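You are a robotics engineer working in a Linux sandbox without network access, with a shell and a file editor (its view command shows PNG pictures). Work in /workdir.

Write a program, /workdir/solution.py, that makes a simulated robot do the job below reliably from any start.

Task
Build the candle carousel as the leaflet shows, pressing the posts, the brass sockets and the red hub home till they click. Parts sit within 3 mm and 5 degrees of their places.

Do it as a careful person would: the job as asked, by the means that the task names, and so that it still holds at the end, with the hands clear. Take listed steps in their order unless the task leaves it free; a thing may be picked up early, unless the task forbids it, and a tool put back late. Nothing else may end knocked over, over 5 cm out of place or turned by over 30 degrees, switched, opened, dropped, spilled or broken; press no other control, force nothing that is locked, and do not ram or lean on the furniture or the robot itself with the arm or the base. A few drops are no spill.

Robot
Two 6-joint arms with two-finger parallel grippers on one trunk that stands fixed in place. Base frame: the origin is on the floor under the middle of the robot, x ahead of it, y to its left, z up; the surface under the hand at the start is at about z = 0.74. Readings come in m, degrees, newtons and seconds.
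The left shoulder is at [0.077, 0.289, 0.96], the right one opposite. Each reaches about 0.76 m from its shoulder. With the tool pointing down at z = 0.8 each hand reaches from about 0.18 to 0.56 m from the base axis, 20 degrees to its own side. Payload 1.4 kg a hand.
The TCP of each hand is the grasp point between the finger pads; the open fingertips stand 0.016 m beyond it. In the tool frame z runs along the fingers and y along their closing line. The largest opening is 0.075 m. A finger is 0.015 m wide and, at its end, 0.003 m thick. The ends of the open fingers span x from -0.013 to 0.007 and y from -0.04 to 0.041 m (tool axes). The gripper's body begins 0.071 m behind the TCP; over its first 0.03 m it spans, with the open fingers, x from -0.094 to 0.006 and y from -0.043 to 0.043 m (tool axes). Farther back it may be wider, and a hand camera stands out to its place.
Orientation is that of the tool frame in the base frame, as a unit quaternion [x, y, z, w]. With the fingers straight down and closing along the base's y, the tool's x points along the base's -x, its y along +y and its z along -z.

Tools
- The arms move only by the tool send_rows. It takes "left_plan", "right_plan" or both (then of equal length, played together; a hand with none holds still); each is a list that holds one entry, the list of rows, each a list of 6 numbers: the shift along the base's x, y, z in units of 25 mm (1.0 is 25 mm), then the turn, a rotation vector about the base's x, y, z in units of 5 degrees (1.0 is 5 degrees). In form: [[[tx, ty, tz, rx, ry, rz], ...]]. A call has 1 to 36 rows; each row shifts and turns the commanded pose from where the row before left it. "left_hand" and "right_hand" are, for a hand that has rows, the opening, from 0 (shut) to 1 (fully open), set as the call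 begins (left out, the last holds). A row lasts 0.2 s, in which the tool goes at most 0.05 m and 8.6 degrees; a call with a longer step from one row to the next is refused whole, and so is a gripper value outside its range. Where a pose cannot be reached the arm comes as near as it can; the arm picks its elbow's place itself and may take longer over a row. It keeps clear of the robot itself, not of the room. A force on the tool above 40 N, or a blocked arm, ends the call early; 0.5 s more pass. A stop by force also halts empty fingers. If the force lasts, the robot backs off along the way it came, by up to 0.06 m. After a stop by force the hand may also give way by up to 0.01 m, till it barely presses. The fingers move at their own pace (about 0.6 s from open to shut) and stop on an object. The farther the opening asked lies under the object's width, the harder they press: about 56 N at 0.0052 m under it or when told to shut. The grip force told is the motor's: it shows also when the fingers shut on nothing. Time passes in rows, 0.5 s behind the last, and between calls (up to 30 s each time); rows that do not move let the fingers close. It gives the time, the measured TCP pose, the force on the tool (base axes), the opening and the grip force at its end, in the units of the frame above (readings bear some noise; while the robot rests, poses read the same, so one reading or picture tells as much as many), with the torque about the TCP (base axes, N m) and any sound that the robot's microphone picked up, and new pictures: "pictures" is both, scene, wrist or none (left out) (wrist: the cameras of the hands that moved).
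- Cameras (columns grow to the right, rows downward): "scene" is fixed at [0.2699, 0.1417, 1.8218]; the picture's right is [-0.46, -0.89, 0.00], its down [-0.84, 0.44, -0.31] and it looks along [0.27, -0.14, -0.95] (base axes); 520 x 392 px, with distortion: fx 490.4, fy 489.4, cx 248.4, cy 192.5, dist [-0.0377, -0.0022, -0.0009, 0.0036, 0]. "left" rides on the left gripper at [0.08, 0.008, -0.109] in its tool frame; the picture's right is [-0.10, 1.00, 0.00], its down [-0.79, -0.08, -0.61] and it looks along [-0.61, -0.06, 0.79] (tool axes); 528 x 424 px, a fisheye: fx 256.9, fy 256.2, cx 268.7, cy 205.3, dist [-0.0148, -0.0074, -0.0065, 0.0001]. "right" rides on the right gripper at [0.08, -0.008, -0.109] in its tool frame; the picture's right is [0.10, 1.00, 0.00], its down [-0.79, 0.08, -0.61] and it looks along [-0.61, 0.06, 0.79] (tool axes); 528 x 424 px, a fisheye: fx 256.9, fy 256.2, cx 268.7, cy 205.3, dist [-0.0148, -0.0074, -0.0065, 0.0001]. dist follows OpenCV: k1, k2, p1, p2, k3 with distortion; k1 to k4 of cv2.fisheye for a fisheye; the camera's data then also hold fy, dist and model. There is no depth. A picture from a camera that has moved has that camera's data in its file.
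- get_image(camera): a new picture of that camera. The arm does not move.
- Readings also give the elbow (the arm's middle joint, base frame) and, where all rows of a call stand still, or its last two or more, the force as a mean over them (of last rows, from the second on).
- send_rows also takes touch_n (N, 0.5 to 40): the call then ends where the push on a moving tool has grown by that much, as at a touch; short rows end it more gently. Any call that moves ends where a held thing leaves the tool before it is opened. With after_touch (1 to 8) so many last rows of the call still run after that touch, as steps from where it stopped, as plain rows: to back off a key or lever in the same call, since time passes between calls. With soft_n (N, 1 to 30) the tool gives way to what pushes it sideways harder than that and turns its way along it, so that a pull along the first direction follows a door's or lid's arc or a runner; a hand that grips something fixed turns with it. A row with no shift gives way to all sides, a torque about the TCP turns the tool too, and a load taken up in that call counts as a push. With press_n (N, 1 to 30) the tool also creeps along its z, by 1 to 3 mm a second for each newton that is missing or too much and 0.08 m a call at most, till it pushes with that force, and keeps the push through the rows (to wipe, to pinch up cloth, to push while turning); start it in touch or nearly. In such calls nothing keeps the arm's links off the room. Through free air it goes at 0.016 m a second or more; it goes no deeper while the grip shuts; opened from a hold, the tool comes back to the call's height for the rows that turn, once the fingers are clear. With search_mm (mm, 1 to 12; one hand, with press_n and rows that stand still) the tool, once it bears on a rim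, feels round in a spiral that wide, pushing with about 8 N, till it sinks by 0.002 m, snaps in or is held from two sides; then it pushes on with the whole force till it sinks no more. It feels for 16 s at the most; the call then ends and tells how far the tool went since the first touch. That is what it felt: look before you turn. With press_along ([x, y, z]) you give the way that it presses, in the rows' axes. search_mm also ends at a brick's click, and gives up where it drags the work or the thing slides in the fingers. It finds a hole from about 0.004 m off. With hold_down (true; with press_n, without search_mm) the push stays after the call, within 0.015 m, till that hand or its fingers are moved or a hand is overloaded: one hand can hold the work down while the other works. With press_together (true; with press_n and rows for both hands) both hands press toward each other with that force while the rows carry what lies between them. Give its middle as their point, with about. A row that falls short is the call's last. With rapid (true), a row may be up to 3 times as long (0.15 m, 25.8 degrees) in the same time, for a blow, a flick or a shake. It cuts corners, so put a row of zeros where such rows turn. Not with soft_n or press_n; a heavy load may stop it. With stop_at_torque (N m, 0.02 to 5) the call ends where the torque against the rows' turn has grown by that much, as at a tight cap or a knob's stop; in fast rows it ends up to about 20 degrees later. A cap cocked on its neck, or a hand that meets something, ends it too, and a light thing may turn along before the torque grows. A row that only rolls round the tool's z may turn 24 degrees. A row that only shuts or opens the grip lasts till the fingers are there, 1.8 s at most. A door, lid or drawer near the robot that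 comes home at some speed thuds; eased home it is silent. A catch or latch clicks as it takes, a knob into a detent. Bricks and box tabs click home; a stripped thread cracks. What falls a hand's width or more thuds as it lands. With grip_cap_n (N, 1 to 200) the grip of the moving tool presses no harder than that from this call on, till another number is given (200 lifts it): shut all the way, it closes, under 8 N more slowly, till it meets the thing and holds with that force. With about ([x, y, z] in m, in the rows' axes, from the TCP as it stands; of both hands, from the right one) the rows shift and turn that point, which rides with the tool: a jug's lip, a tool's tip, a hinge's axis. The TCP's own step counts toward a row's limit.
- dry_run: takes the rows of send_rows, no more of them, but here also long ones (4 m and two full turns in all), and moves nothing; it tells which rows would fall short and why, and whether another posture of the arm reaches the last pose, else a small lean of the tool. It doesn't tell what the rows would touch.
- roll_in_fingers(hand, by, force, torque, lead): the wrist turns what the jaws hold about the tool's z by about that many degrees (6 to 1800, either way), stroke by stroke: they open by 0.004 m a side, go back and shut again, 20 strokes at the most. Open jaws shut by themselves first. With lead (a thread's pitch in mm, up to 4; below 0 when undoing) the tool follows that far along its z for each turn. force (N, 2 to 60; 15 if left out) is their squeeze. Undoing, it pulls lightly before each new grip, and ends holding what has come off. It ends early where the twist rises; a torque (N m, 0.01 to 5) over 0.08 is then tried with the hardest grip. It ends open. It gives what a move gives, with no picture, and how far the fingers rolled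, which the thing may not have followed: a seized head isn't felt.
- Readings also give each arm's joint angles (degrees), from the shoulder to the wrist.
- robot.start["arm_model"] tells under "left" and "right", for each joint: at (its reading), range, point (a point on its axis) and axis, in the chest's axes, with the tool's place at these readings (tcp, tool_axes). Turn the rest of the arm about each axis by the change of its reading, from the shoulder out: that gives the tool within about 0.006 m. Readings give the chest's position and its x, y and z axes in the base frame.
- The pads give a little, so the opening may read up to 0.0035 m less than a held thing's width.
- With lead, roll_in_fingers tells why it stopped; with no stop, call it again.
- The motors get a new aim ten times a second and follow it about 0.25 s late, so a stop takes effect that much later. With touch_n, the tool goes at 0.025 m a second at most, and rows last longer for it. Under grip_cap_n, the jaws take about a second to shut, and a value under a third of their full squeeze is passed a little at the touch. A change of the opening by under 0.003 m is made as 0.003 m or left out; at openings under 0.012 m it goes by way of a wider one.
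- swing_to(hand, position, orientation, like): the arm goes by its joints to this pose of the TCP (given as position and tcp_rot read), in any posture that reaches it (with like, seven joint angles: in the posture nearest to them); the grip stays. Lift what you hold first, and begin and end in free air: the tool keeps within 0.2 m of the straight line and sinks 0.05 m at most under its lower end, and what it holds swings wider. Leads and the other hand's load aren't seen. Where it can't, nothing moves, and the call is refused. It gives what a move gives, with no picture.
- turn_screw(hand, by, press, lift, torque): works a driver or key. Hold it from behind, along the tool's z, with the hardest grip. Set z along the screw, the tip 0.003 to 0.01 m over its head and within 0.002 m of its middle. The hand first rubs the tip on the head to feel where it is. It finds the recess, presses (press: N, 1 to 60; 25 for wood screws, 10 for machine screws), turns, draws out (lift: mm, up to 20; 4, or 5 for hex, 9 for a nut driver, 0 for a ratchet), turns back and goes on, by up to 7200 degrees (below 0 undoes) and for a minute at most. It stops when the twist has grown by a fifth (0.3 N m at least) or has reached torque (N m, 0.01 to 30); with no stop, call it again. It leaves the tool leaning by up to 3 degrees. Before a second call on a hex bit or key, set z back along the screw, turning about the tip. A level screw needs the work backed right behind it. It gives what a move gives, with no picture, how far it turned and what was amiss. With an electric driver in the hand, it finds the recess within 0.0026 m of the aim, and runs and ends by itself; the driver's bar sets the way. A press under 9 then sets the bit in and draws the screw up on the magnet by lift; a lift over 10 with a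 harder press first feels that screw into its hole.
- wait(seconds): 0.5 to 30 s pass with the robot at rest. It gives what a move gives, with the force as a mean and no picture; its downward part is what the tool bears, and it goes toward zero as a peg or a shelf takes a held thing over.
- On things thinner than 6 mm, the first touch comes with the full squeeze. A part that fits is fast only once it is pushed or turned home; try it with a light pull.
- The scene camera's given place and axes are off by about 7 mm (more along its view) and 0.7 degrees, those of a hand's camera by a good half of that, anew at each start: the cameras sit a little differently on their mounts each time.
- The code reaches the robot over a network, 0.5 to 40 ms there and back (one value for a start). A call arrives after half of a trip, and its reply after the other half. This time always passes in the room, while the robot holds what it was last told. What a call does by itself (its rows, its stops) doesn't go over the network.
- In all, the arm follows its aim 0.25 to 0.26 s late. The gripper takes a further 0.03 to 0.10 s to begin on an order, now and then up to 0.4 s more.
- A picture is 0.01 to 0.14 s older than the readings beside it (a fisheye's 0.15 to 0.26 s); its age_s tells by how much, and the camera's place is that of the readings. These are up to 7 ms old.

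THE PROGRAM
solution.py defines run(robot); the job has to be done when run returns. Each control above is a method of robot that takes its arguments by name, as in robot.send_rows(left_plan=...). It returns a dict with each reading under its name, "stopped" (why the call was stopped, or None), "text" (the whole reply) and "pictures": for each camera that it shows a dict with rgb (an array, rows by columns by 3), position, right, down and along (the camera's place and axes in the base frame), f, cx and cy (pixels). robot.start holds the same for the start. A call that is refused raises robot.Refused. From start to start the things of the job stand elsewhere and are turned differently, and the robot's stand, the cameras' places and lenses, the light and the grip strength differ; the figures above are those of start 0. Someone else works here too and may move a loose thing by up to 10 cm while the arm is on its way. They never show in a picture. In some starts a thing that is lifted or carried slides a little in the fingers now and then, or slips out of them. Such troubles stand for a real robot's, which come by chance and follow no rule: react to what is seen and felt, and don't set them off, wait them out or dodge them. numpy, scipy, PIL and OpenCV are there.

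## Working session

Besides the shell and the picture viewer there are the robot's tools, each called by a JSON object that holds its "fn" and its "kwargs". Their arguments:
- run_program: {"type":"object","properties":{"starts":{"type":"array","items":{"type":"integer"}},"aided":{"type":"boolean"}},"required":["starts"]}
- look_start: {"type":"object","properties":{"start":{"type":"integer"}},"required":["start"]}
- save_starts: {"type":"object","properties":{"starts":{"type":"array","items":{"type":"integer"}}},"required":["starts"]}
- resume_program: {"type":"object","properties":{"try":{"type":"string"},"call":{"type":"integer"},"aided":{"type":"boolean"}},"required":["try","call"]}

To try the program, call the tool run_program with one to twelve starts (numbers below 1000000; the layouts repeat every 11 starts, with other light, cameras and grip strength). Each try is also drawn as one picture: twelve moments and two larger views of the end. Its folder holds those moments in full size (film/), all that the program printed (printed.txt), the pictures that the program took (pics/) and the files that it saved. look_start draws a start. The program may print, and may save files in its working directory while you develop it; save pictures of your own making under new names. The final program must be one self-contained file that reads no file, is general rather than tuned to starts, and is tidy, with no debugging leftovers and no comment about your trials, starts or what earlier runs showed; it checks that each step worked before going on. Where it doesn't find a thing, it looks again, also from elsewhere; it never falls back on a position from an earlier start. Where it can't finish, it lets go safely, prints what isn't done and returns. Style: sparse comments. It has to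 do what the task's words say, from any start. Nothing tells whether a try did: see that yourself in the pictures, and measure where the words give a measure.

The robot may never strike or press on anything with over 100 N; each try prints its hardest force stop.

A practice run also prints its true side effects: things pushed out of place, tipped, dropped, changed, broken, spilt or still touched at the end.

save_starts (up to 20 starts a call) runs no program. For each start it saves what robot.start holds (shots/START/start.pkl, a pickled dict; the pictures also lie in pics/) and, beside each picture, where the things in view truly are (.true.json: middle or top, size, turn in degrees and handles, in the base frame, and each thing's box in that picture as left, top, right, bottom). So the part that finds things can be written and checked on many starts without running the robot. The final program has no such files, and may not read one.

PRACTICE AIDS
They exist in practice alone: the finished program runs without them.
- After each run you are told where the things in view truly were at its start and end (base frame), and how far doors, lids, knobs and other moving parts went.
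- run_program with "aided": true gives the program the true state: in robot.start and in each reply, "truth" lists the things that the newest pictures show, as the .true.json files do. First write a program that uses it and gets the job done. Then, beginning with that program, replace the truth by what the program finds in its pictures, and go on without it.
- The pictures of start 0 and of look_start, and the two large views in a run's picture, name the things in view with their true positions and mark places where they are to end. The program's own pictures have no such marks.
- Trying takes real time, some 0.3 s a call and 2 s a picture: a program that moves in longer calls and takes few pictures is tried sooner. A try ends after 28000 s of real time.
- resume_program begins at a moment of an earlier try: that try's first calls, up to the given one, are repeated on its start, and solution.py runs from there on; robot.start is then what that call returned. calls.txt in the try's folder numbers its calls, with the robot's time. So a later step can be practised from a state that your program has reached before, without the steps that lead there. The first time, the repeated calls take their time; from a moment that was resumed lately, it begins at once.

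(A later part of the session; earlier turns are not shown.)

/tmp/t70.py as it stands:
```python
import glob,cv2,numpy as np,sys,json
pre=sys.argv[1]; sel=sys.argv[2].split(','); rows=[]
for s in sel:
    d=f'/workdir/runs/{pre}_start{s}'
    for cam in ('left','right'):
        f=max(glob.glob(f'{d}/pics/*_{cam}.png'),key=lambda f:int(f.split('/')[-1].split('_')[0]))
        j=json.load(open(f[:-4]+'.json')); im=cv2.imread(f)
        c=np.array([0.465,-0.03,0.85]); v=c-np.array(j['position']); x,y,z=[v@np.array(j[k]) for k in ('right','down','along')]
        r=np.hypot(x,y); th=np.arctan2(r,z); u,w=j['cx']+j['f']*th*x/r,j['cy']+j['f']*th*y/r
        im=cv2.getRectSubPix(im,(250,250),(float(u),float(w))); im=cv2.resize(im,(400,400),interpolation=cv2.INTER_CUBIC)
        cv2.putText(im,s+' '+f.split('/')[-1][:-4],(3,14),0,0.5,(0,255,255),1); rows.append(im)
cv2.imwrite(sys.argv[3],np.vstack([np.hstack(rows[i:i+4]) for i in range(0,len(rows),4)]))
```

{"fn": "run_program", "kwargs": {"starts": [700,701,702,703,704,705,706,707,708,709,710,711], "aided": false}}

```text
start 700: the program ran to its end; ended at 1724 s after 1183 calls; force stops 0; side effects: none; picture: runs/055_start700/film.png
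truly, at the start (base frame, m): carousel base middle [0.493, -0.041, 0.765], turned -95.0 degrees; turntable middle [0.595, 0.155, 0.825], turned -90.0 degrees; fir tree middle [0.559, -0.237, 0.785], turned -9.0 degrees; small candle middle [0.592, -0.369, 0.782], turned -9.0 degrees; fir tree middle [0.551, -0.287, 0.785], turned -9.0 degrees; small candle middle [0.584, -0.418, 0.782], turned -9.0 degrees; fir tree middle [0.544, -0.336, 0.785], turned -9.0 degrees; small candle middle [0.577, -0.468, 0.782], turned -9.0 degrees; cross bar middle [0.365, -0.303, 0.746], turned -75.0 degrees; vane middle [0.481, 0.386, 0.766], turned -6.0 degrees; vane middle [0.477, 0.341, 0.766], turned -6.0 degrees; vane middle [0.472, 0.297, 0.766], turned -6.0 degrees; vane middle [0.468, 0.252, 0.766], turned -6.0 degrees; vane middle [0.463, 0.207, 0.766], turned -6.0 degrees; vane middle [0.458, 0.162, 0.766], turned -6.0 degrees; turned post middle [0.606, -0.27, 0.828], turned -9.0 degrees
truly, at the end (base frame, m): carousel base middle [0.468, -0.021, 0.765], turned -98.0 degrees; turntable middle [0.468, -0.021, 0.853], turned 25.0 degrees; fir tree middle [0.484, -0.054, 0.802], turned 84.0 degrees; small candle middle [0.557, -0.034, 0.804], turned 68.0 degrees; fir tree middle [0.431, -0.018, 0.802], turned 36.0 degrees; small candle middle [0.427, 0.059, 0.804], turned 49.0 degrees; fir tree middle [0.489, 0.01, 0.802], turned -48.0 degrees; small candle middle [0.407, -0.088, 0.804], turned 31.0 degrees; cross bar middle [0.468, -0.021, 0.9], turned 82.0 degrees; vane middle [0.515, -0.07, 0.947], turned -46.0 degrees; vane middle [0.534, -0.005, 0.947], turned 13.0 degrees; vane middle [0.487, 0.044, 0.947], turned 73.0 degrees; vane middle [0.422, 0.028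, 0.947], turned 133.0 degrees; vane middle [0.403, -0.037, 0.947], turned -167.0 degrees; vane middle [0.449, -0.085, 0.947], turned -107.0 degrees; turned post middle [0.457, -0.098, 0.83], turned 16.0 degrees
The carousel is built.

start 701: the program ran to its end; ended at 1531 s after 1033 calls; force stops 0; side effects: none; picture: runs/055_start701/film.png
truly, at the start (base frame, m): carousel base middle [0.53, -0.028, 0.765], turned -91.0 degrees; turntable middle [0.554, 0.179, 0.825], turned -92.0 degrees; fir tree middle [0.505, -0.203, 0.785], turned 7.0 degrees; small candle middle [0.571, -0.321, 0.782], turned 7.0 degrees; fir tree middle [0.511, -0.253, 0.785], turned 7.0 degrees; small candle middle [0.577, -0.37, 0.782], turned 7.0 degrees; fir tree middle [0.517, -0.302, 0.785], turned 7.0 degrees; small candle middle [0.583, -0.42, 0.782], turned 7.0 degrees; cross bar middle [0.395, -0.323, 0.746], turned -90.0 degrees; vane middle [0.362, 0.387, 0.766], turned 10.0 degrees; vane middle [0.37, 0.342, 0.766], turned 10.0 degrees; vane middle [0.378, 0.298, 0.766], turned 10.0 degrees; vane middle [0.385, 0.254, 0.766], turned 10.0 degrees; vane middle [0.393, 0.209, 0.766], turned 10.0 degrees; vane middle [0.401, 0.165, 0.766], turned 10.0 degrees; turned post middle [0.56, -0.222, 0.828], turned 7.0 degrees
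truly, at the end (base frame, m): carousel base middle [0.469, -0.017, 0.765], turned -99.0 degrees; turntable middle [0.469, -0.017, 0.853], turned -16.0 degrees; fir tree middle [0.459, -0.053, 0.802], turned 38.0 degrees; small candle middle [0.558, -0.032, 0.804], turned 78.0 degrees; fir tree middle [0.444, 0.01, 0.802], turned -27.0 degrees; small candle middle [0.43, 0.064, 0.803], turned 49.0 degrees; fir tree middle [0.505, -0.009, 0.802], turned -76.0 degrees; small candle middle [0.407, -0.082, 0.804], turned 42.0 degrees; cross bar middle [0.47, -0.018, 0.9], turned -99.0 degrees; vane middle [0.513, -0.069, 0.947], turned -50.0 degrees; vane middle [0.536, -0.005, 0.947], turned 10.0 degrees; vane middle [0.492, 0.046, 0.947], turned 70.0 degrees; vane middle [0.426, 0.034, 0.947], turned 130.0 degrees; vane middle [0.403, -0.029, 0.947], turned -170.0 degrees; vane middle [0.447, -0.081, 0.947], turned -110.0 degrees; turned post middle [0.456, -0.094, 0.83], turned 24.0 degrees
The carousel is built.

start 702: the program ran to its end; ended at 1668 s after 1133 calls; force stops 0; side effects: none; picture: runs/055_start702/film.png
truly, at the start (base frame, m): carousel base middle [0.529, -0.039, 0.765], turned -96.0 degrees; turntable middle [0.543, 0.188, 0.825], turned -84.0 degrees; fir tree middle [0.541, -0.223, 0.785], turned 8.0 degrees; small candle middle [0.611, -0.339, 0.782], turned 8.0 degrees; fir tree middle [0.548, -0.272, 0.785], turned 8.0 degrees; small candle middle [0.618, -0.388, 0.782], turned 8.0 degrees; fir tree middle [0.556, -0.322, 0.785], turned 8.0 degrees; small candle middle [0.625, -0.438, 0.782], turned 8.0 degrees; cross bar middle [0.426, -0.305, 0.746], turned -106.0 degrees; vane middle [0.423, 0.361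, 0.766], turned -28.0 degrees; vane middle [0.403, 0.321, 0.766], turned -28.0 degrees; vane middle [0.382, 0.281, 0.766], turned -28.0 degrees; vane middle [0.361, 0.241, 0.766], turned -28.0 degrees; vane middle [0.34, 0.201, 0.766], turned -28.0 degrees; vane middle [0.319, 0.161, 0.766], turned -28.0 degrees; turned post middle [0.596, -0.24, 0.828], turned 8.0 degrees
truly, at the end (base frame, m): carousel base middle [0.47, -0.017, 0.765], turned -98.0 degrees; turntable middle [0.47, -0.017, 0.853], turned 35.0 degrees; fir tree middle [0.492, -0.048, 0.802], turned 116.0 degrees; small candle middle [0.559, -0.031, 0.804], turned 81.0 degrees; fir tree middle [0.433, -0.021, 0.802], turned 63.0 degrees; small candle middle [0.43, 0.063, 0.804], turned 41.0 degrees; fir tree middle [0.486, 0.016, 0.802], turned -6.0 degrees; small candle middle [0.409, -0.083, 0.804], turned 45.0 degrees; cross bar middle [0.47, -0.017, 0.9], turned -98.0 degrees; vane middle [0.516, -0.067, 0.947], turned -47.0 degrees; vane middle [0.536, -0.002, 0.947], turned 13.0 degrees; vane middle [0.49, 0.047, 0.947], turned 73.0 degrees; vane middle [0.425, 0.032, 0.947], turned 133.0 degrees; vane middle [0.451, -0.082, 0.947], turned -107.0 degrees; vane middle [0.405, -0.032, 0.947], turned -167.0 degrees; turned post middle [0.459, -0.095, 0.83], turned 30.0 degrees
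The carousel is built.

start 703: the program ran to its end; ended at 1601 s after 1051 calls; force stops 0; side effects: none; picture: runs/055_start703/film.png
truly, at the start (base frame, m): carousel base middle [0.496, -0.037, 0.765], turned -92.0 degrees; turntable middle [0.556, 0.167, 0.825], turned -80.0 degrees; fir tree middle [0.574, -0.217, 0.785], turned -8.0 degrees; small candle middle [0.607, -0.349, 0.782], turned -8.0 degrees; fir tree middle [0.567, -0.267, 0.785], turned -8.0 degrees; small candle middle [0.6, -0.398, 0.782], turned -8.0 degrees; fir tree middle [0.56, -0.316, 0.785], turned -8.0 degrees; small candle middle [0.593, -0.447, 0.782], turned -8.0 degrees; cross bar middle [0.43, -0.317, 0.746], turned -67.0 degrees; vane middle [0.405, 0.347, 0.766], turned -3.0 degrees; vane middle [0.402, 0.302, 0.766], turned -3.0 degrees; vane middle [0.4, 0.257, 0.766], turned -3.0 degrees; vane middle [0.398, 0.212, 0.766], turned -3.0 degrees; vane middle [0.395, 0.167, 0.766], turned -3.0 degrees; vane middle [0.393, 0.122, 0.766], turned -3.0 degrees; turned post middle [0.622, -0.25, 0.828], turned -8.0 degrees
truly, at the end (base frame, m): carousel base middle [0.467, -0.053, 0.765], turned -95.0 degrees; turntable middle [0.467, -0.053, 0.853], turned 130.0 degrees; fir tree middle [0.495, -0.029, 0.802], turned -129.0 degrees; small candle middle [0.556, -0.061, 0.804], turned 63.0 degrees; fir tree middle [0.473, -0.089, 0.802], turned -151.0 degrees; small candle middle [0.422, 0.025, 0.804], turned 26.0 degrees; fir tree middle [0.432, -0.04, 0.802], turned -35.0 degrees; small candle middle [0.409, -0.122, 0.804], turned 25.0 degrees; cross bar middle [0.467, -0.053, 0.9], turned 85.0 degrees; vane middle [0.508, -0.106,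 0.947], turned -52.0 degrees; vane middle [0.533, -0.043, 0.947], turned 8.0 degrees; vane middle [0.492, 0.01, 0.947], turned 68.0 degrees; vane middle [0.425, 0.0, 0.947], turned 128.0 degrees; vane middle [0.4, -0.062, 0.947], turned -172.0 degrees; vane middle [0.442, -0.115, 0.947], turned -112.0 degrees; turned post middle [0.46, -0.131, 0.83], turned 10.0 degrees
The carousel is built.

start 704: the program ran to its end; ended at 1590 s after 1093 calls; force stops 0; side effects: none; picture: runs/055_start704/film.png
truly, at the start (base frame, m): carousel base middle [0.484, -0.053, 0.765], turned -90.0 degrees; turntable middle [0.603, 0.161, 0.825], turned -97.0 degrees; fir tree middle [0.532, -0.232, 0.785], turned 1.0 degrees; small candle middle [0.586, -0.356, 0.782], turned 1.0 degrees; fir tree middle [0.533, -0.282, 0.785], turned 1.0 degrees; small candle middle [0.587, -0.406, 0.782], turned 1.0 degrees; fir tree middle [0.533, -0.332, 0.785], turned 1.0 degrees; small candle middle [0.587, -0.456, 0.782], turned 1.0 degrees; cross bar middle [0.385, -0.33, 0.746], turned -100.0 degrees; vane middle [0.473, 0.332, 0.766], turned -12.0 degrees; vane middle [0.463, 0.288, 0.766], turned -12.0 degrees; vane middle [0.453, 0.244, 0.766], turned -12.0 degrees; vane middle [0.444, 0.2, 0.766], turned -12.0 degrees; vane middle [0.434, 0.156, 0.766], turned -12.0 degrees; vane middle [0.424, 0.112, 0.766], turned -12.0 degrees; turned post middle [0.584, -0.256, 0.828], turned 1.0 degrees
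truly, at the end (base frame, m): carousel base middle [0.458, -0.065, 0.765], turned -94.0 degrees; turntable middle [0.458, -0.065, 0.853], turned 13.0 degrees; fir tree middle [0.466, -0.101, 0.802], turned 56.0 degrees; small candle middle [0.548, -0.071, 0.804], turned 83.0 degrees; fir tree middle [0.423, -0.054, 0.802], turned 3.0 degrees; small candle middle [0.412, 0.012, 0.804], turned 44.0 degrees; fir tree middle [0.485, -0.04, 0.802], turned -51.0 degrees; small candle middle [0.402, -0.135, 0.804], turned 35.0 degrees; cross bar middle [0.458, -0.065, 0.9], turned -94.0 degrees; vane middle [0.503, -0.116, 0.947], turned -49.0 degrees; vane middle [0.524, -0.052, 0.947], turned 11.0 degrees; vane middle [0.48, -0.001, 0.947], turned 71.0 degrees; vane middle [0.414, -0.014, 0.947], turned 131.0 degrees; vane middle [0.392, -0.078, 0.947], turned -169.0 degrees; vane middle [0.437, -0.129, 0.947], turned -109.0 degrees; turned post middle [0.453, -0.143, 0.83], turned 18.0 degrees
The carousel is built.

start 705: the program ran to its end; ended at 1644 s after 1101 calls; force stops 0; side effects: none; picture: runs/055_start705/film.png
truly, at the start (base frame, m): carousel base middle [0.502, -0.034, 0.765], turned -93.0 degrees; turntable middle [0.562, 0.169, 0.825], turned -93.0 degrees; fir tree middle [0.571, -0.233, 0.785], turned -7.0 degrees; small candle middle [0.608, -0.363, 0.782], turned -7.0 degrees; fir tree middle [0.566, -0.282, 0.785], turned -7.0 degrees; small candle middle [0.603, -0.413, 0.782], turned -7.0 degrees; fir tree middle [0.56, -0.332, 0.785], turned -7.0 degrees; small candle middle [0.597, -0.462, 0.782], turned -7.0 degrees; cross bar middle [0.384, -0.299, 0.746], turned -80.0 degrees; vane middle [0.37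, 0.376, 0.766], turned 16.0 degrees; vane middle [0.383, 0.332, 0.766], turned 16.0 degrees; vane middle [0.395, 0.289, 0.766], turned 16.0 degrees; vane middle [0.408, 0.246, 0.766], turned 16.0 degrees; vane middle [0.42, 0.203, 0.766], turned 16.0 degrees; vane middle [0.433, 0.16, 0.766], turned 16.0 degrees; turned post middle [0.62, -0.264, 0.828], turned -7.0 degrees
truly, at the end (base frame, m): carousel base middle [0.461, -0.022, 0.765], turned -93.0 degrees; turntable middle [0.461, -0.022, 0.853], turned 164.0 degrees; fir tree middle [0.471, 0.014, 0.802], turned -87.0 degrees; small candle middle [0.551, -0.028, 0.804], turned 77.0 degrees; fir tree middle [0.487, -0.049, 0.802], turned -142.0 degrees; small candle middle [0.414, 0.055, 0.804], turned 40.0 degrees; fir tree middle [0.425, -0.031, 0.802], turned -14.0 degrees; small candle middle [0.405, -0.092, 0.804], turned 41.0 degrees; cross bar middle [0.461, -0.022, 0.9], turned 87.0 degrees; vane middle [0.509, -0.069, 0.947], turned -44.0 degrees; vane middle [0.526, -0.004, 0.947], turned 16.0 degrees; vane middle [0.478, 0.043, 0.947], turned 76.0 degrees; vane middle [0.413, 0.025, 0.947], turned 136.0 degrees; vane middle [0.396, -0.04, 0.947], turned -164.0 degrees; vane middle [0.445, -0.087, 0.947], turned -104.0 degrees; turned post middle [0.456, -0.1, 0.83], turned 18.0 degrees
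The carousel is built.

start 706: the program ran to its end; ended at 1616 s after 1115 calls; force stops 0; side effects: none; picture: runs/055_start706/film.png
truly, at the start (base frame, m): carousel base middle [0.538, -0.04, 0.765], turned -89.0 degrees; turntable middle [0.623, 0.176, 0.825], turned -100.0 degrees; fir tree middle [0.526, -0.251, 0.785], turned 7.0 degrees; small candle middle [0.592, -0.369, 0.782], turned 7.0 degrees; fir tree middle [0.532, -0.301, 0.785], turned 7.0 degrees; small candle middle [0.598, -0.419, 0.782], turned 7.0 degrees; fir tree middle [0.538, -0.35, 0.785], turned 7.0 degrees; small candle middle [0.604, -0.468, 0.782], turned 7.0 degrees; cross bar middle [0.367, -0.28, 0.746], turned -116.0 degrees; vane middle [0.446, 0.362, 0.766], turned -6.0 degrees; vane middle [0.441, 0.318, 0.766], turned -6.0 degrees; vane middle [0.436, 0.273, 0.766], turned -6.0 degrees; vane middle [0.431, 0.228, 0.766], turned -6.0 degrees; vane middle [0.426, 0.183, 0.766], turned -6.0 degrees; vane middle [0.422, 0.139, 0.766], turned -6.0 degrees; turned post middle [0.58, -0.27, 0.828], turned 7.0 degrees
truly, at the end (base frame, m): carousel base middle [0.463, -0.044, 0.765], turned -98.0 degrees; turntable middle [0.463, -0.044, 0.853], turned 18.0 degrees; fir tree middle [0.475, -0.079, 0.802], turned 76.0 degrees; small candle middle [0.553, -0.056, 0.804], turned 82.0 degrees; fir tree middle [0.427, -0.036, 0.802], turned 33.0 degrees; small candle middle [0.422, 0.036, 0.804], turned 51.0 degrees; fir tree middle [0.488, -0.016, 0.802], turned -32.0 degrees; small candle middle [0.402, -0.109, 0.804], turned 54.0 degrees; cross bar middle [0.464, -0.044, 0.9], turned -98.0 degrees; vane middle [0.508, -0.094, 0.947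], turned -48.0 degrees; vane middle [0.529, -0.03, 0.947], turned 12.0 degrees; vane middle [0.485, 0.02, 0.947], turned 72.0 degrees; vane middle [0.419, 0.006, 0.947], turned 132.0 degrees; vane middle [0.398, -0.057, 0.947], turned -168.0 degrees; vane middle [0.442, -0.108, 0.947], turned -108.0 degrees; turned post middle [0.453, -0.121, 0.83], turned 29.0 degrees
The carousel is built.

start 707: the program ran to its end; ended at 1623 s after 1119 calls; force stops 0; side effects: none; picture: runs/055_start707/film.png
truly, at the start (base frame, m): carousel base middle [0.492, -0.046, 0.765], turned -89.0 degrees; turntable middle [0.554, 0.153, 0.825], turned -82.0 degrees; fir tree middle [0.549, -0.215, 0.785], turned -10.0 degrees; small candle middle [0.579, -0.347, 0.782], turned -10.0 degrees; fir tree middle [0.541, -0.264, 0.785], turned -10.0 degrees; small candle middle [0.571, -0.396, 0.782], turned -10.0 degrees; fir tree middle [0.532, -0.313, 0.785], turned -10.0 degrees; small candle middle [0.563, -0.445, 0.782], turned -10.0 degrees; cross bar middle [0.396, -0.309, 0.746], turned -99.0 degrees; vane middle [0.421, 0.394, 0.766], turned -6.0 degrees; vane middle [0.416, 0.349, 0.766], turned -6.0 degrees; vane middle [0.411, 0.304, 0.766], turned -6.0 degrees; vane middle [0.406, 0.26, 0.766], turned -6.0 degrees; vane middle [0.401, 0.215, 0.766], turned -6.0 degrees; vane middle [0.396, 0.17, 0.766], turned -6.0 degrees; turned post middle [0.596, -0.248, 0.828], turned -10.0 degrees
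truly, at the end (base frame, m): carousel base middle [0.46, -0.035, 0.765], turned -92.0 degrees; turntable middle [0.46, -0.035, 0.853], turned 25.0 degrees; fir tree middle [0.475, -0.069, 0.802], turned 82.0 degrees; small candle middle [0.55, -0.039, 0.804], turned 71.0 degrees; fir tree middle [0.423, -0.032, 0.802], turned 54.0 degrees; small candle middle [0.411, 0.041, 0.804], turned 47.0 degrees; fir tree middle [0.481, -0.004, 0.802], turned -51.0 degrees; small candle middle [0.406, -0.107, 0.804], turned 26.0 degrees; cross bar middle [0.46, -0.035, 0.9], turned -92.0 degrees; vane middle [0.506, -0.084, 0.947], turned -46.0 degrees; vane middle [0.525, -0.019, 0.947], turned 14.0 degrees; vane middle [0.479, 0.03, 0.947], turned 74.0 degrees; vane middle [0.414, 0.014, 0.947], turned 134.0 degrees; vane middle [0.395, -0.051, 0.947], turned -166.0 degrees; vane middle [0.441, -0.099, 0.947], turned -106.0 degrees; turned post middle [0.457, -0.113, 0.83], turned 11.0 degrees
The carousel is built.

start 708: the program ran to its end; ended at 1649 s after 1092 calls; force stops 1, the hardest at 40 N; side effects: none; picture: runs/055_start708/film.png
truly, at the start (base frame, m): carousel base middle [0.471, -0.027, 0.765], turned -90.0 degrees; turntable middle [0.576, 0.164, 0.825], turned -87.0 degrees; fir tree middle [0.565, -0.228, 0.785], turned 0.0 degrees; small candle middle [0.618, -0.352, 0.782], turned 0.0 degrees; fir tree middle [0.565, -0.278, 0.785], turned 0.0 degrees; small candle middle [0.618, -0.402, 0.782], turned 0.0 degrees; fir tree middle [0.566, -0.328, 0.785], turned 0.0 degrees; small candle middle [0.618, -0.452, 0.782], turned 0.0 degrees; cross bar middle [0.402, -0.26, 0.746], turned -110.0 degrees; vane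 middle [0.397, 0.414, 0.766], turned 5.0 degrees; vane middle [0.401, 0.369, 0.766], turned 5.0 degrees; vane middle [0.405, 0.324, 0.766], turned 5.0 degrees; vane middle [0.408, 0.279, 0.766], turned 5.0 degrees; vane middle [0.412, 0.235, 0.766], turned 5.0 degrees; vane middle [0.416, 0.19, 0.766], turned 5.0 degrees; turned post middle [0.617, -0.252, 0.828], turned 0.0 degrees
truly, at the end (base frame, m): carousel base middle [0.471, -0.028, 0.765], turned -90.0 degrees; turntable middle [0.471, -0.028, 0.853], turned 12.0 degrees; fir tree middle [0.478, -0.064, 0.802], turned 72.0 degrees; fir tree middle [0.436, -0.016, 0.802], turned 26.0 degrees; small candle middle [0.42, 0.047, 0.804], turned 46.0 degrees; fir tree middle [0.499, -0.003, 0.802], turned -52.0 degrees; small candle middle [0.421, -0.101, 0.804], turned 45.0 degrees; cross bar middle [0.472, -0.028, 0.9], turned -90.0 degrees; vane middle [0.519, -0.075, 0.947], turned -45.0 degrees; vane middle [0.536, -0.01, 0.947], turned 15.0 degrees; vane middle [0.488, 0.037, 0.947], turned 75.0 degrees; vane middle [0.424, 0.02, 0.947], turned 135.0 degrees; vane middle [0.406, -0.045, 0.947], turned -165.0 degrees; vane middle [0.454, -0.093, 0.947], turned -105.0 degrees; turned post middle [0.471, -0.106, 0.83], turned 21.0 degrees; turned post middle [0.471, 0.05, 0.83], turned 41.0 degrees
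The carousel is built.

start 709: the program ran to its end; ended at 1488 s after 1016 calls; force stops 0; side effects: none; picture: runs/055_start709/film.png
truly, at the start (base frame, m): carousel base middle [0.499, -0.036, 0.765], turned -95.0 degrees; turntable middle [0.577, 0.193, 0.825], turned -90.0 degrees; fir tree middle [0.539, -0.228, 0.785], turned 2.0 degrees; small candle middle [0.595, -0.351, 0.782], turned 2.0 degrees; fir tree middle [0.541, -0.278, 0.785], turned 2.0 degrees; small candle middle [0.597, -0.401, 0.782], turned 2.0 degrees; fir tree middle [0.542, -0.328, 0.785], turned 2.0 degrees; small candle middle [0.598, -0.451, 0.782], turned 2.0 degrees; cross bar middle [0.397, -0.307, 0.746], turned -71.0 degrees; vane middle [0.455, 0.365, 0.766], turned -28.0 degrees; vane middle [0.434, 0.326, 0.766], turned -28.0 degrees; vane middle [0.413, 0.286, 0.766], turned -28.0 degrees; vane middle [0.392, 0.246, 0.766], turned -28.0 degrees; vane middle [0.371, 0.206, 0.766], turned -28.0 degrees; vane middle [0.349, 0.167, 0.766], turned -28.0 degrees; turned post middle [0.592, -0.251, 0.828], turned 2.0 degrees
truly, at the end (base frame, m): carousel base middle [0.467, -0.012, 0.765], turned -98.0 degrees; turntable middle [0.468, -0.012, 0.853], turned -18.0 degrees; fir tree middle [0.456, -0.047, 0.802], turned 20.0 degrees; small candle middle [0.557, -0.025, 0.804], turned 77.0 degrees; fir tree middle [0.442, 0.016, 0.802], turned 13.0 degrees; small candle middle [0.427, 0.069, 0.804], turned 39.0 degrees; fir tree middle [0.504, -0.004, 0.802], turned -78.0 degrees; small candle middle [0.406, -0.076, 0.804], turned 42.0 degrees; cross bar middle [0.468, -0.012, 0.9], turned 82.0 degrees; vane middle [0.503, -0.069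, 0.947], turned -58.0 degrees; vane middle [0.535, -0.009, 0.947], turned 2.0 degrees; vane middle [0.499, 0.048, 0.947], turned 62.0 degrees; vane middle [0.432, 0.045, 0.947], turned 122.0 degrees; vane middle [0.4, -0.014, 0.947], turned -178.0 degrees; vane middle [0.436, -0.071, 0.947], turned -118.0 degrees; turned post middle [0.456, -0.089, 0.83], turned 25.0 degrees
The carousel is built.

start 710: the program ran to its end; ended at 1614 s after 1113 calls; force stops 0; side effects: none; picture: runs/055_start710/film.png
truly, at the start (base frame, m): carousel base middle [0.464, -0.04, 0.765], turned -84.0 degrees; turntable middle [0.586, 0.194, 0.825], turned -92.0 degrees; fir tree middle [0.517, -0.234, 0.785], turned 8.0 degrees; small candle middle [0.585, -0.351, 0.782], turned 8.0 degrees; fir tree middle [0.523, -0.284, 0.785], turned 8.0 degrees; small candle middle [0.592, -0.401, 0.782], turned 8.0 degrees; fir tree middle [0.53, -0.333, 0.785], turned 8.0 degrees; small candle middle [0.598, -0.45, 0.782], turned 8.0 degrees; cross bar middle [0.397, -0.315, 0.746], turned -78.0 degrees; vane middle [0.388, 0.38, 0.766], turned 6.0 degrees; vane middle [0.393, 0.336, 0.766], turned 6.0 degrees; vane middle [0.398, 0.291, 0.766], turned 6.0 degrees; vane middle [0.403, 0.246, 0.766], turned 6.0 degrees; vane middle [0.409, 0.201, 0.766], turned 6.0 degrees; vane middle [0.414, 0.157, 0.766], turned 6.0 degrees; turned post middle [0.571, -0.252, 0.828], turned 8.0 degrees
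truly, at the end (base frame, m): carousel base middle [0.465, -0.022, 0.765], turned -79.0 degrees; turntable middle [0.465, -0.022, 0.853], turned 163.0 degrees; fir tree middle [0.476, 0.013, 0.802], turned -68.0 degrees; small candle middle [0.553, -0.005, 0.804], turned 104.0 degrees; fir tree middle [0.49, -0.049, 0.802], turned -134.0 degrees; small candle middle [0.4, 0.04, 0.804], turned 64.0 degrees; fir tree middle [0.428, -0.031, 0.802], turned -18.0 degrees; small candle middle [0.428, -0.105, 0.804], turned 52.0 degrees; cross bar middle [0.465, -0.023, 0.9], turned 101.0 degrees; vane middle [0.51, -0.072, 0.947], turned -47.0 degrees; vane middle [0.53, -0.008, 0.947], turned 13.0 degrees; vane middle [0.485, 0.042, 0.947], turned 73.0 degrees; vane middle [0.419, 0.027, 0.947], turned 133.0 degrees; vane middle [0.399, -0.037, 0.947], turned -167.0 degrees; vane middle [0.445, -0.087, 0.947], turned -107.0 degrees; turned post middle [0.479, -0.099, 0.83], turned 30.0 degrees
The carousel is built.

start 711: the program ran to its end; ended at 1564 s after 1076 calls; force stops 0; side effects: none; picture: runs/055_start711/film.png
truly, at the start (base frame, m): carousel base middle [0.493, -0.041, 0.765], turned -95.0 degrees; turntable middle [0.595, 0.155, 0.825], turned -90.0 degrees; fir tree middle [0.559, -0.237, 0.785], turned -9.0 degrees; small candle middle [0.592, -0.369, 0.782], turned -9.0 degrees; fir tree middle [0.551, -0.287, 0.785], turned -9.0 degrees; small candle middle [0.584, -0.418, 0.782], turned -9.0 degrees; fir tree middle [0.544, -0.336, 0.785], turned -9.0 degrees; small candle middle [0.577, -0.468, 0.782], turned -9.0 degrees; cross bar middle [0.365, -0.303, 0.746], turned -75.0 degrees; vane middle [0.481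, 0.386, 0.766], turned -6.0 degrees; vane middle [0.477, 0.341, 0.766], turned -6.0 degrees; vane middle [0.472, 0.297, 0.766], turned -6.0 degrees; vane middle [0.468, 0.252, 0.766], turned -6.0 degrees; vane middle [0.463, 0.207, 0.766], turned -6.0 degrees; vane middle [0.458, 0.162, 0.766], turned -6.0 degrees; turned post middle [0.606, -0.27, 0.828], turned -9.0 degrees
truly, at the end (base frame, m): carousel base middle [0.462, -0.028, 0.765], turned -92.0 degrees; turntable middle [0.462, -0.028, 0.853], turned 159.0 degrees; fir tree middle [0.476, 0.007, 0.802], turned -100.0 degrees; small candle middle [0.551, -0.032, 0.804], turned 78.0 degrees; fir tree middle [0.485, -0.057, 0.802], turned -154.0 degrees; small candle middle [0.414, 0.047, 0.804], turned 38.0 degrees; fir tree middle [0.425, -0.034, 0.802], turned -31.0 degrees; small candle middle [0.408, -0.099, 0.804], turned 40.0 degrees; cross bar middle [0.462, -0.028, 0.9], turned 88.0 degrees; vane middle [0.509, -0.076, 0.947], turned -46.0 degrees; vane middle [0.527, -0.011, 0.947], turned 14.0 degrees; vane middle [0.48, 0.037, 0.947], turned 74.0 degrees; vane middle [0.415, 0.02, 0.947], turned 134.0 degrees; vane middle [0.397, -0.045, 0.947], turned -166.0 degrees; vane middle [0.444, -0.093, 0.947], turned -106.0 degrees; turned post middle [0.459, -0.106, 0.83], turned 14.0 degrees
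The carousel is built.
```

```bash
cd /workdir; python3 /tmp/t70.py 055 700,701,702,703,704,705 view/end_a.png; python3 /tmp/t70.py 055 706,707,708,709,710,711 view/end_b.png; for s in 700 701 702 703 704 705 706 707 708 709 710 711; do echo "== $s"; cat runs/055_start$s/printed.txt; ls runs/055_start$s/pics | grep scene | grep png | tr '\n' ' '; echo; done; grep -n -i "stop" runs/055_start708/calls.txt | head -20
```

```text
== 700
The carousel is built.
000_scene.png 1245_scene.png 532_scene.png 538_scene.png 
== 701
The carousel is built.
000_scene.png 1091_scene.png 
== 702
The carousel is built.
000_scene.png 1192_scene.png 882_scene.png 
== 703
The carousel is built.
000_scene.png 1110_scene.png 399_scene.png 404_scene.png 
== 704
The carousel is built.
000_scene.png 1154_scene.png 
== 705
The carousel is built.
000_scene.png 1161_scene.png 
== 706
The carousel is built.
000_scene.png 1175_scene.png 
== 707
The carousel is built.
000_scene.png 1179_scene.png 
== 708
The carousel is built.
000_scene.png 1152_scene.png 435_scene.png 472_scene.png 
== 709
The carousel is built.
000_scene.png 1073_scene.png 
== 710
The carousel is built.
000_scene.png 1174_scene.png 
== 711
The carousel is built.
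000_scene.png 025_scene.png 1136_scene.png 
```

View /workdir/runs/055_start708/film.png

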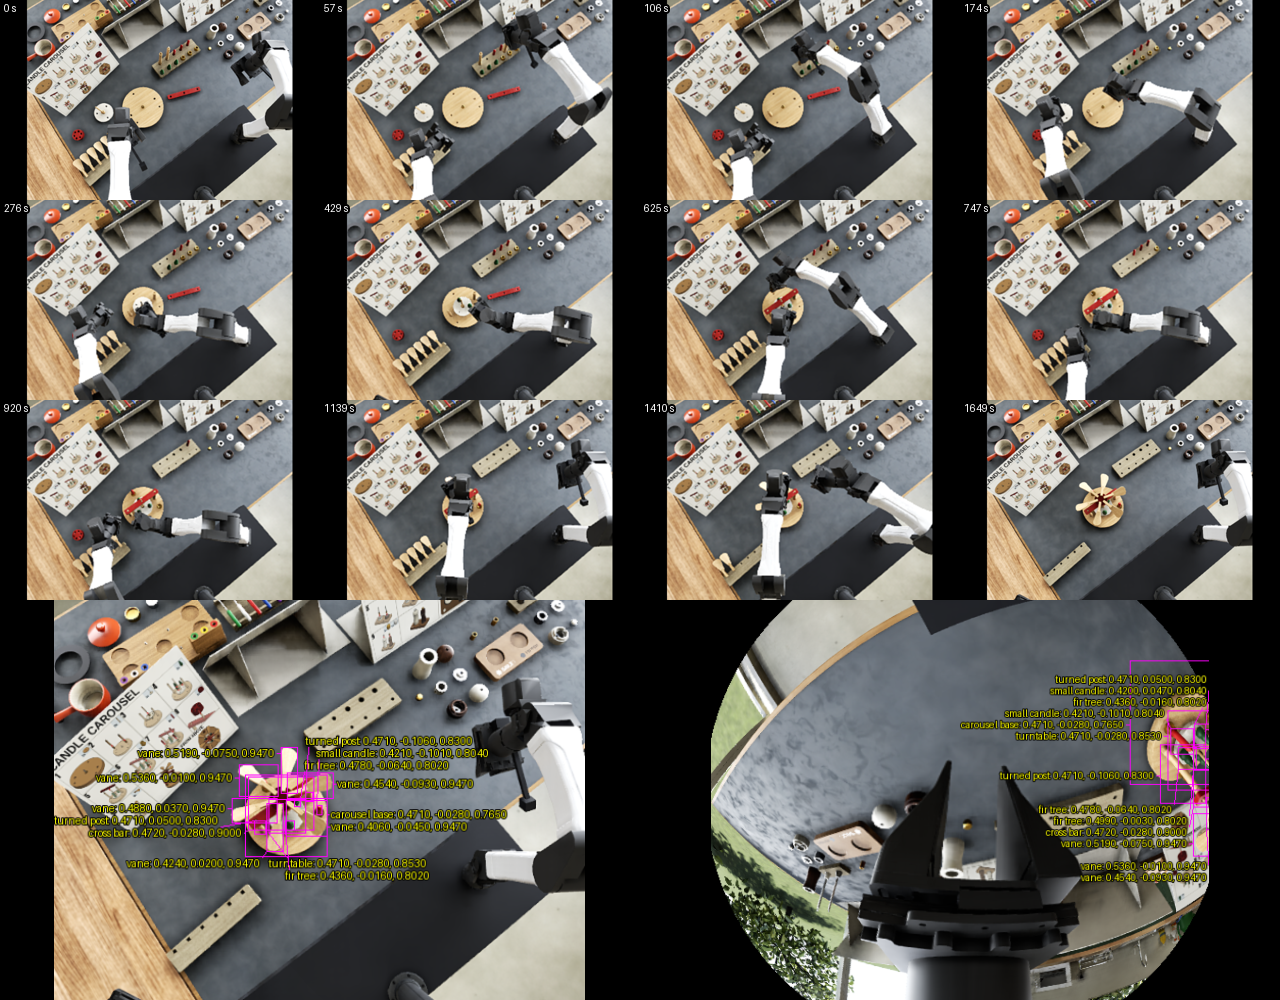

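View /workdir/view/end_a.png

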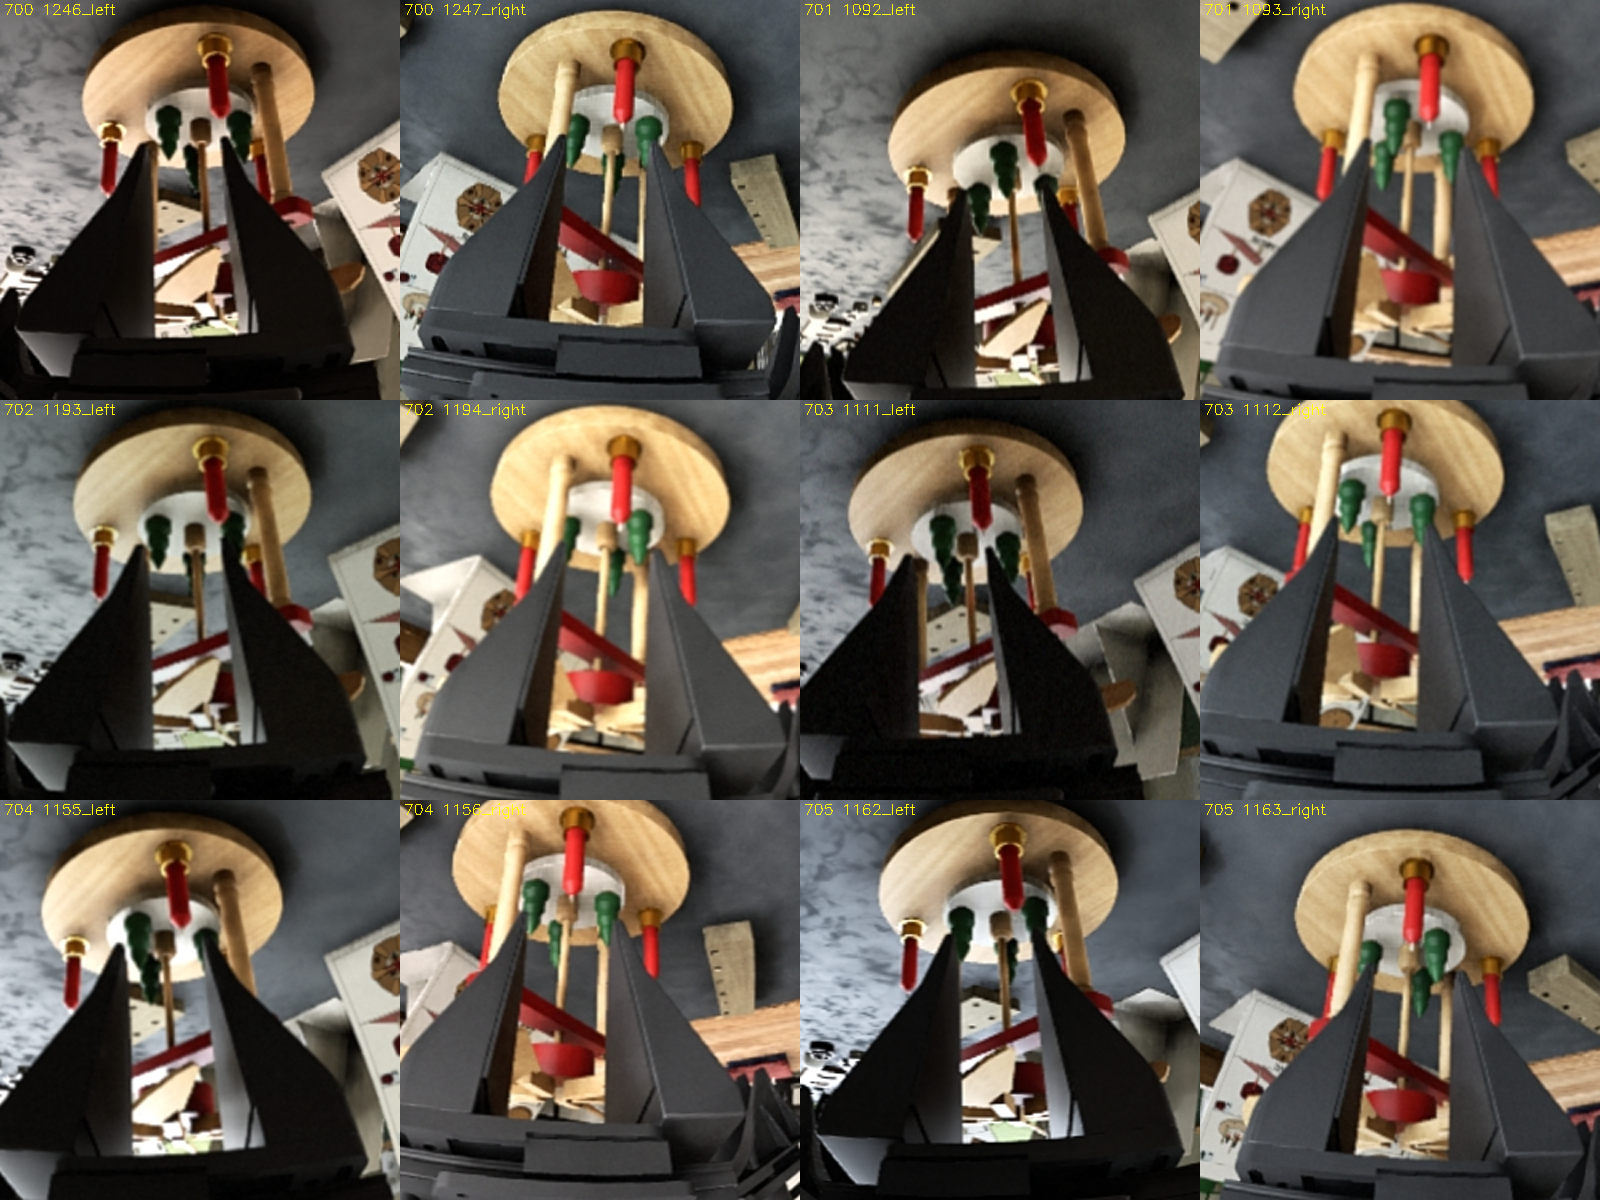

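View /workdir/view/end_b.png

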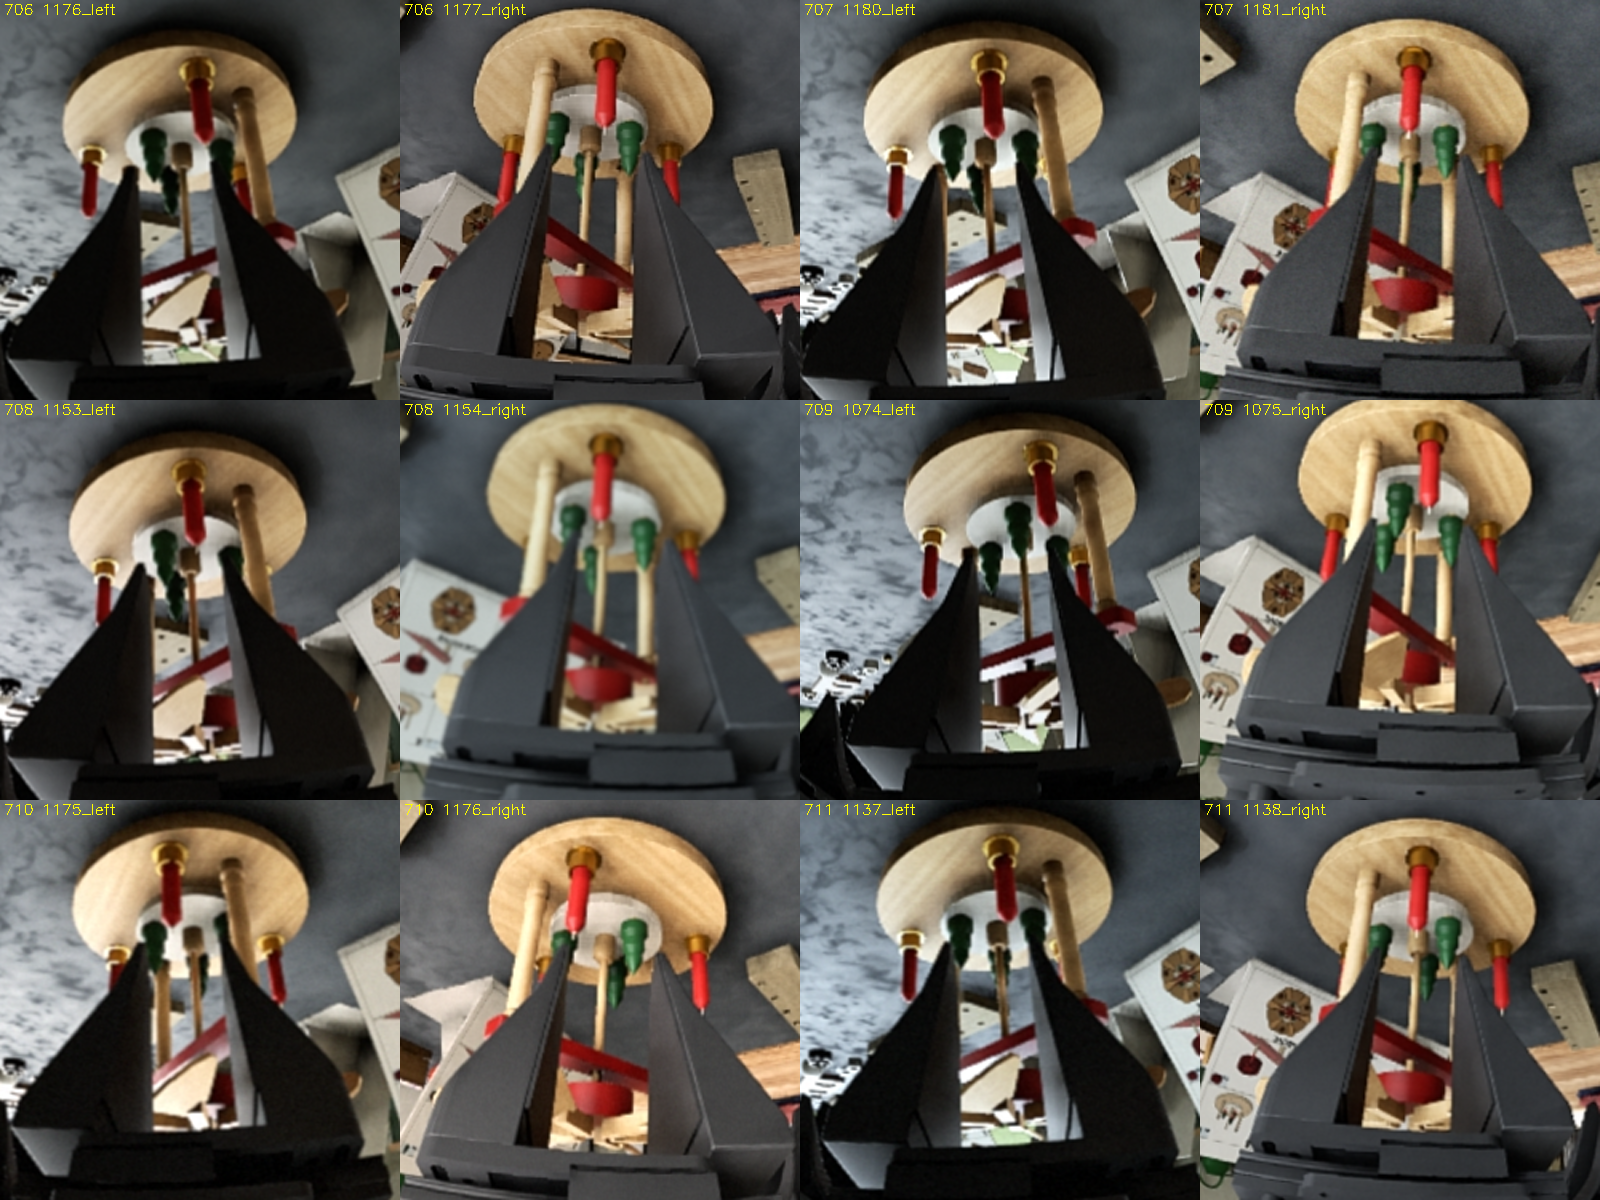

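```bash
cd /workdir; head -5 runs/055_start708/calls.txt | cut -c1-300; ls runs/055_start708; cat /tmp/t67.py; grep -n -i -E "force|40 N|blocked" runs/055_start708/calls.txt | cut -c1-250 | head
```

```text
1 4.3 s send_rows
2 7.7 s send_rows
3 7.7 s get_image
4 14.5 s send_rows
5 14.5 s get_image
calls.txt
film
film.png
pics
printed.txt
solution.py
import glob,cv2,numpy as np,sys,json
d=sys.argv[1]; a,b=int(sys.argv[2]),int(sys.argv[3]); cams=sys.argv[4].split(','); sc=float(sys.argv[5]); cols=int(sys.argv[6])
crop=eval(sys.argv[7]) if len(sys.argv)>7 else None
fs=[f for f in sorted(glob.glob(f'/workdir/runs/{d}/pics/*.png'),key=lambda f:int(f.split('/')[-1].split('_')[0])) if a<=int(f.split('/')[-1].split('_')[0])<=b and f.split('_')[-1][:-4] in cams]
ims=[]
for f in fs:
    im=cv2.imread(f); im=cv2.resize(im,(528,424))
    if crop: im=im[crop[1]:crop[3],crop[0]:crop[2]]
    im=cv2.resize(im,None,fx=sc,fy=sc,interpolation=cv2.INTER_CUBIC if sc>1 else cv2.INTER_AREA); cv2.putText(im,f.split('/')[-1][:-4],(3,14),0,0.5,(0,255,255),1); ims.append(im)
while len(ims)%cols: ims.append(ims[0]*0)
cv2.imwrite('/workdir/view/a.png',np.vstack([np.hstack(ims[i:i+cols]) for i in range(0,len(ims),cols)])); print(len(fs))
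```

```bash
cd /workdir; python3 /tmp/t67.py 055_start708 415 480 right,left,scene 0.37 8; cp view/a.png view/r708.png; python3 /tmp/t67.py 055_start700 515 545 right,left,scene 0.37 8; cp view/a.png view/r700.png; python3 /tmp/t67.py 055_start703 384 412 right,left,scene 0.37 8; cp view/a.png view/r703.png;  python3 /tmp/t67.py 055_start702 862 895 right,left,scene 0.37 8; cp view/a.png view/r702.png; python3 /tmp/t67.py 055_start711 8 32 right,left,scene 0.37 8; cp view/a.png view/r711.png; ls runs/055_start708/film; ls runs/055_start708/pics | grep png | sort -n | awk 'NR%12==0' | tr '\n' ' '
```

```text
26
9
11
11
9
00_0s.png
01_57s.png
02_106s.png
03_174s.png
04_276s.png
05_429s.png
06_625s.png
07_747s.png
08_920s.png
09_1139s.png
10_1410s.png
11_1649s.png
026_right.png 071_right.png 119_right.png 152_left.png 197_right.png 235_right.png 271_left.png 319_right.png 351_right.png 394_left.png 437_right.png 471_right.png 502_left.png 536_right.png 576_right.png 619_right.png 659_right.png 701_right.png 732_left.png 777_left.png 821_left.png 870_left.png 915_left.png 945_left.png 996_left.png 1040_left.png 1071_left.png 1122_left.png 
```

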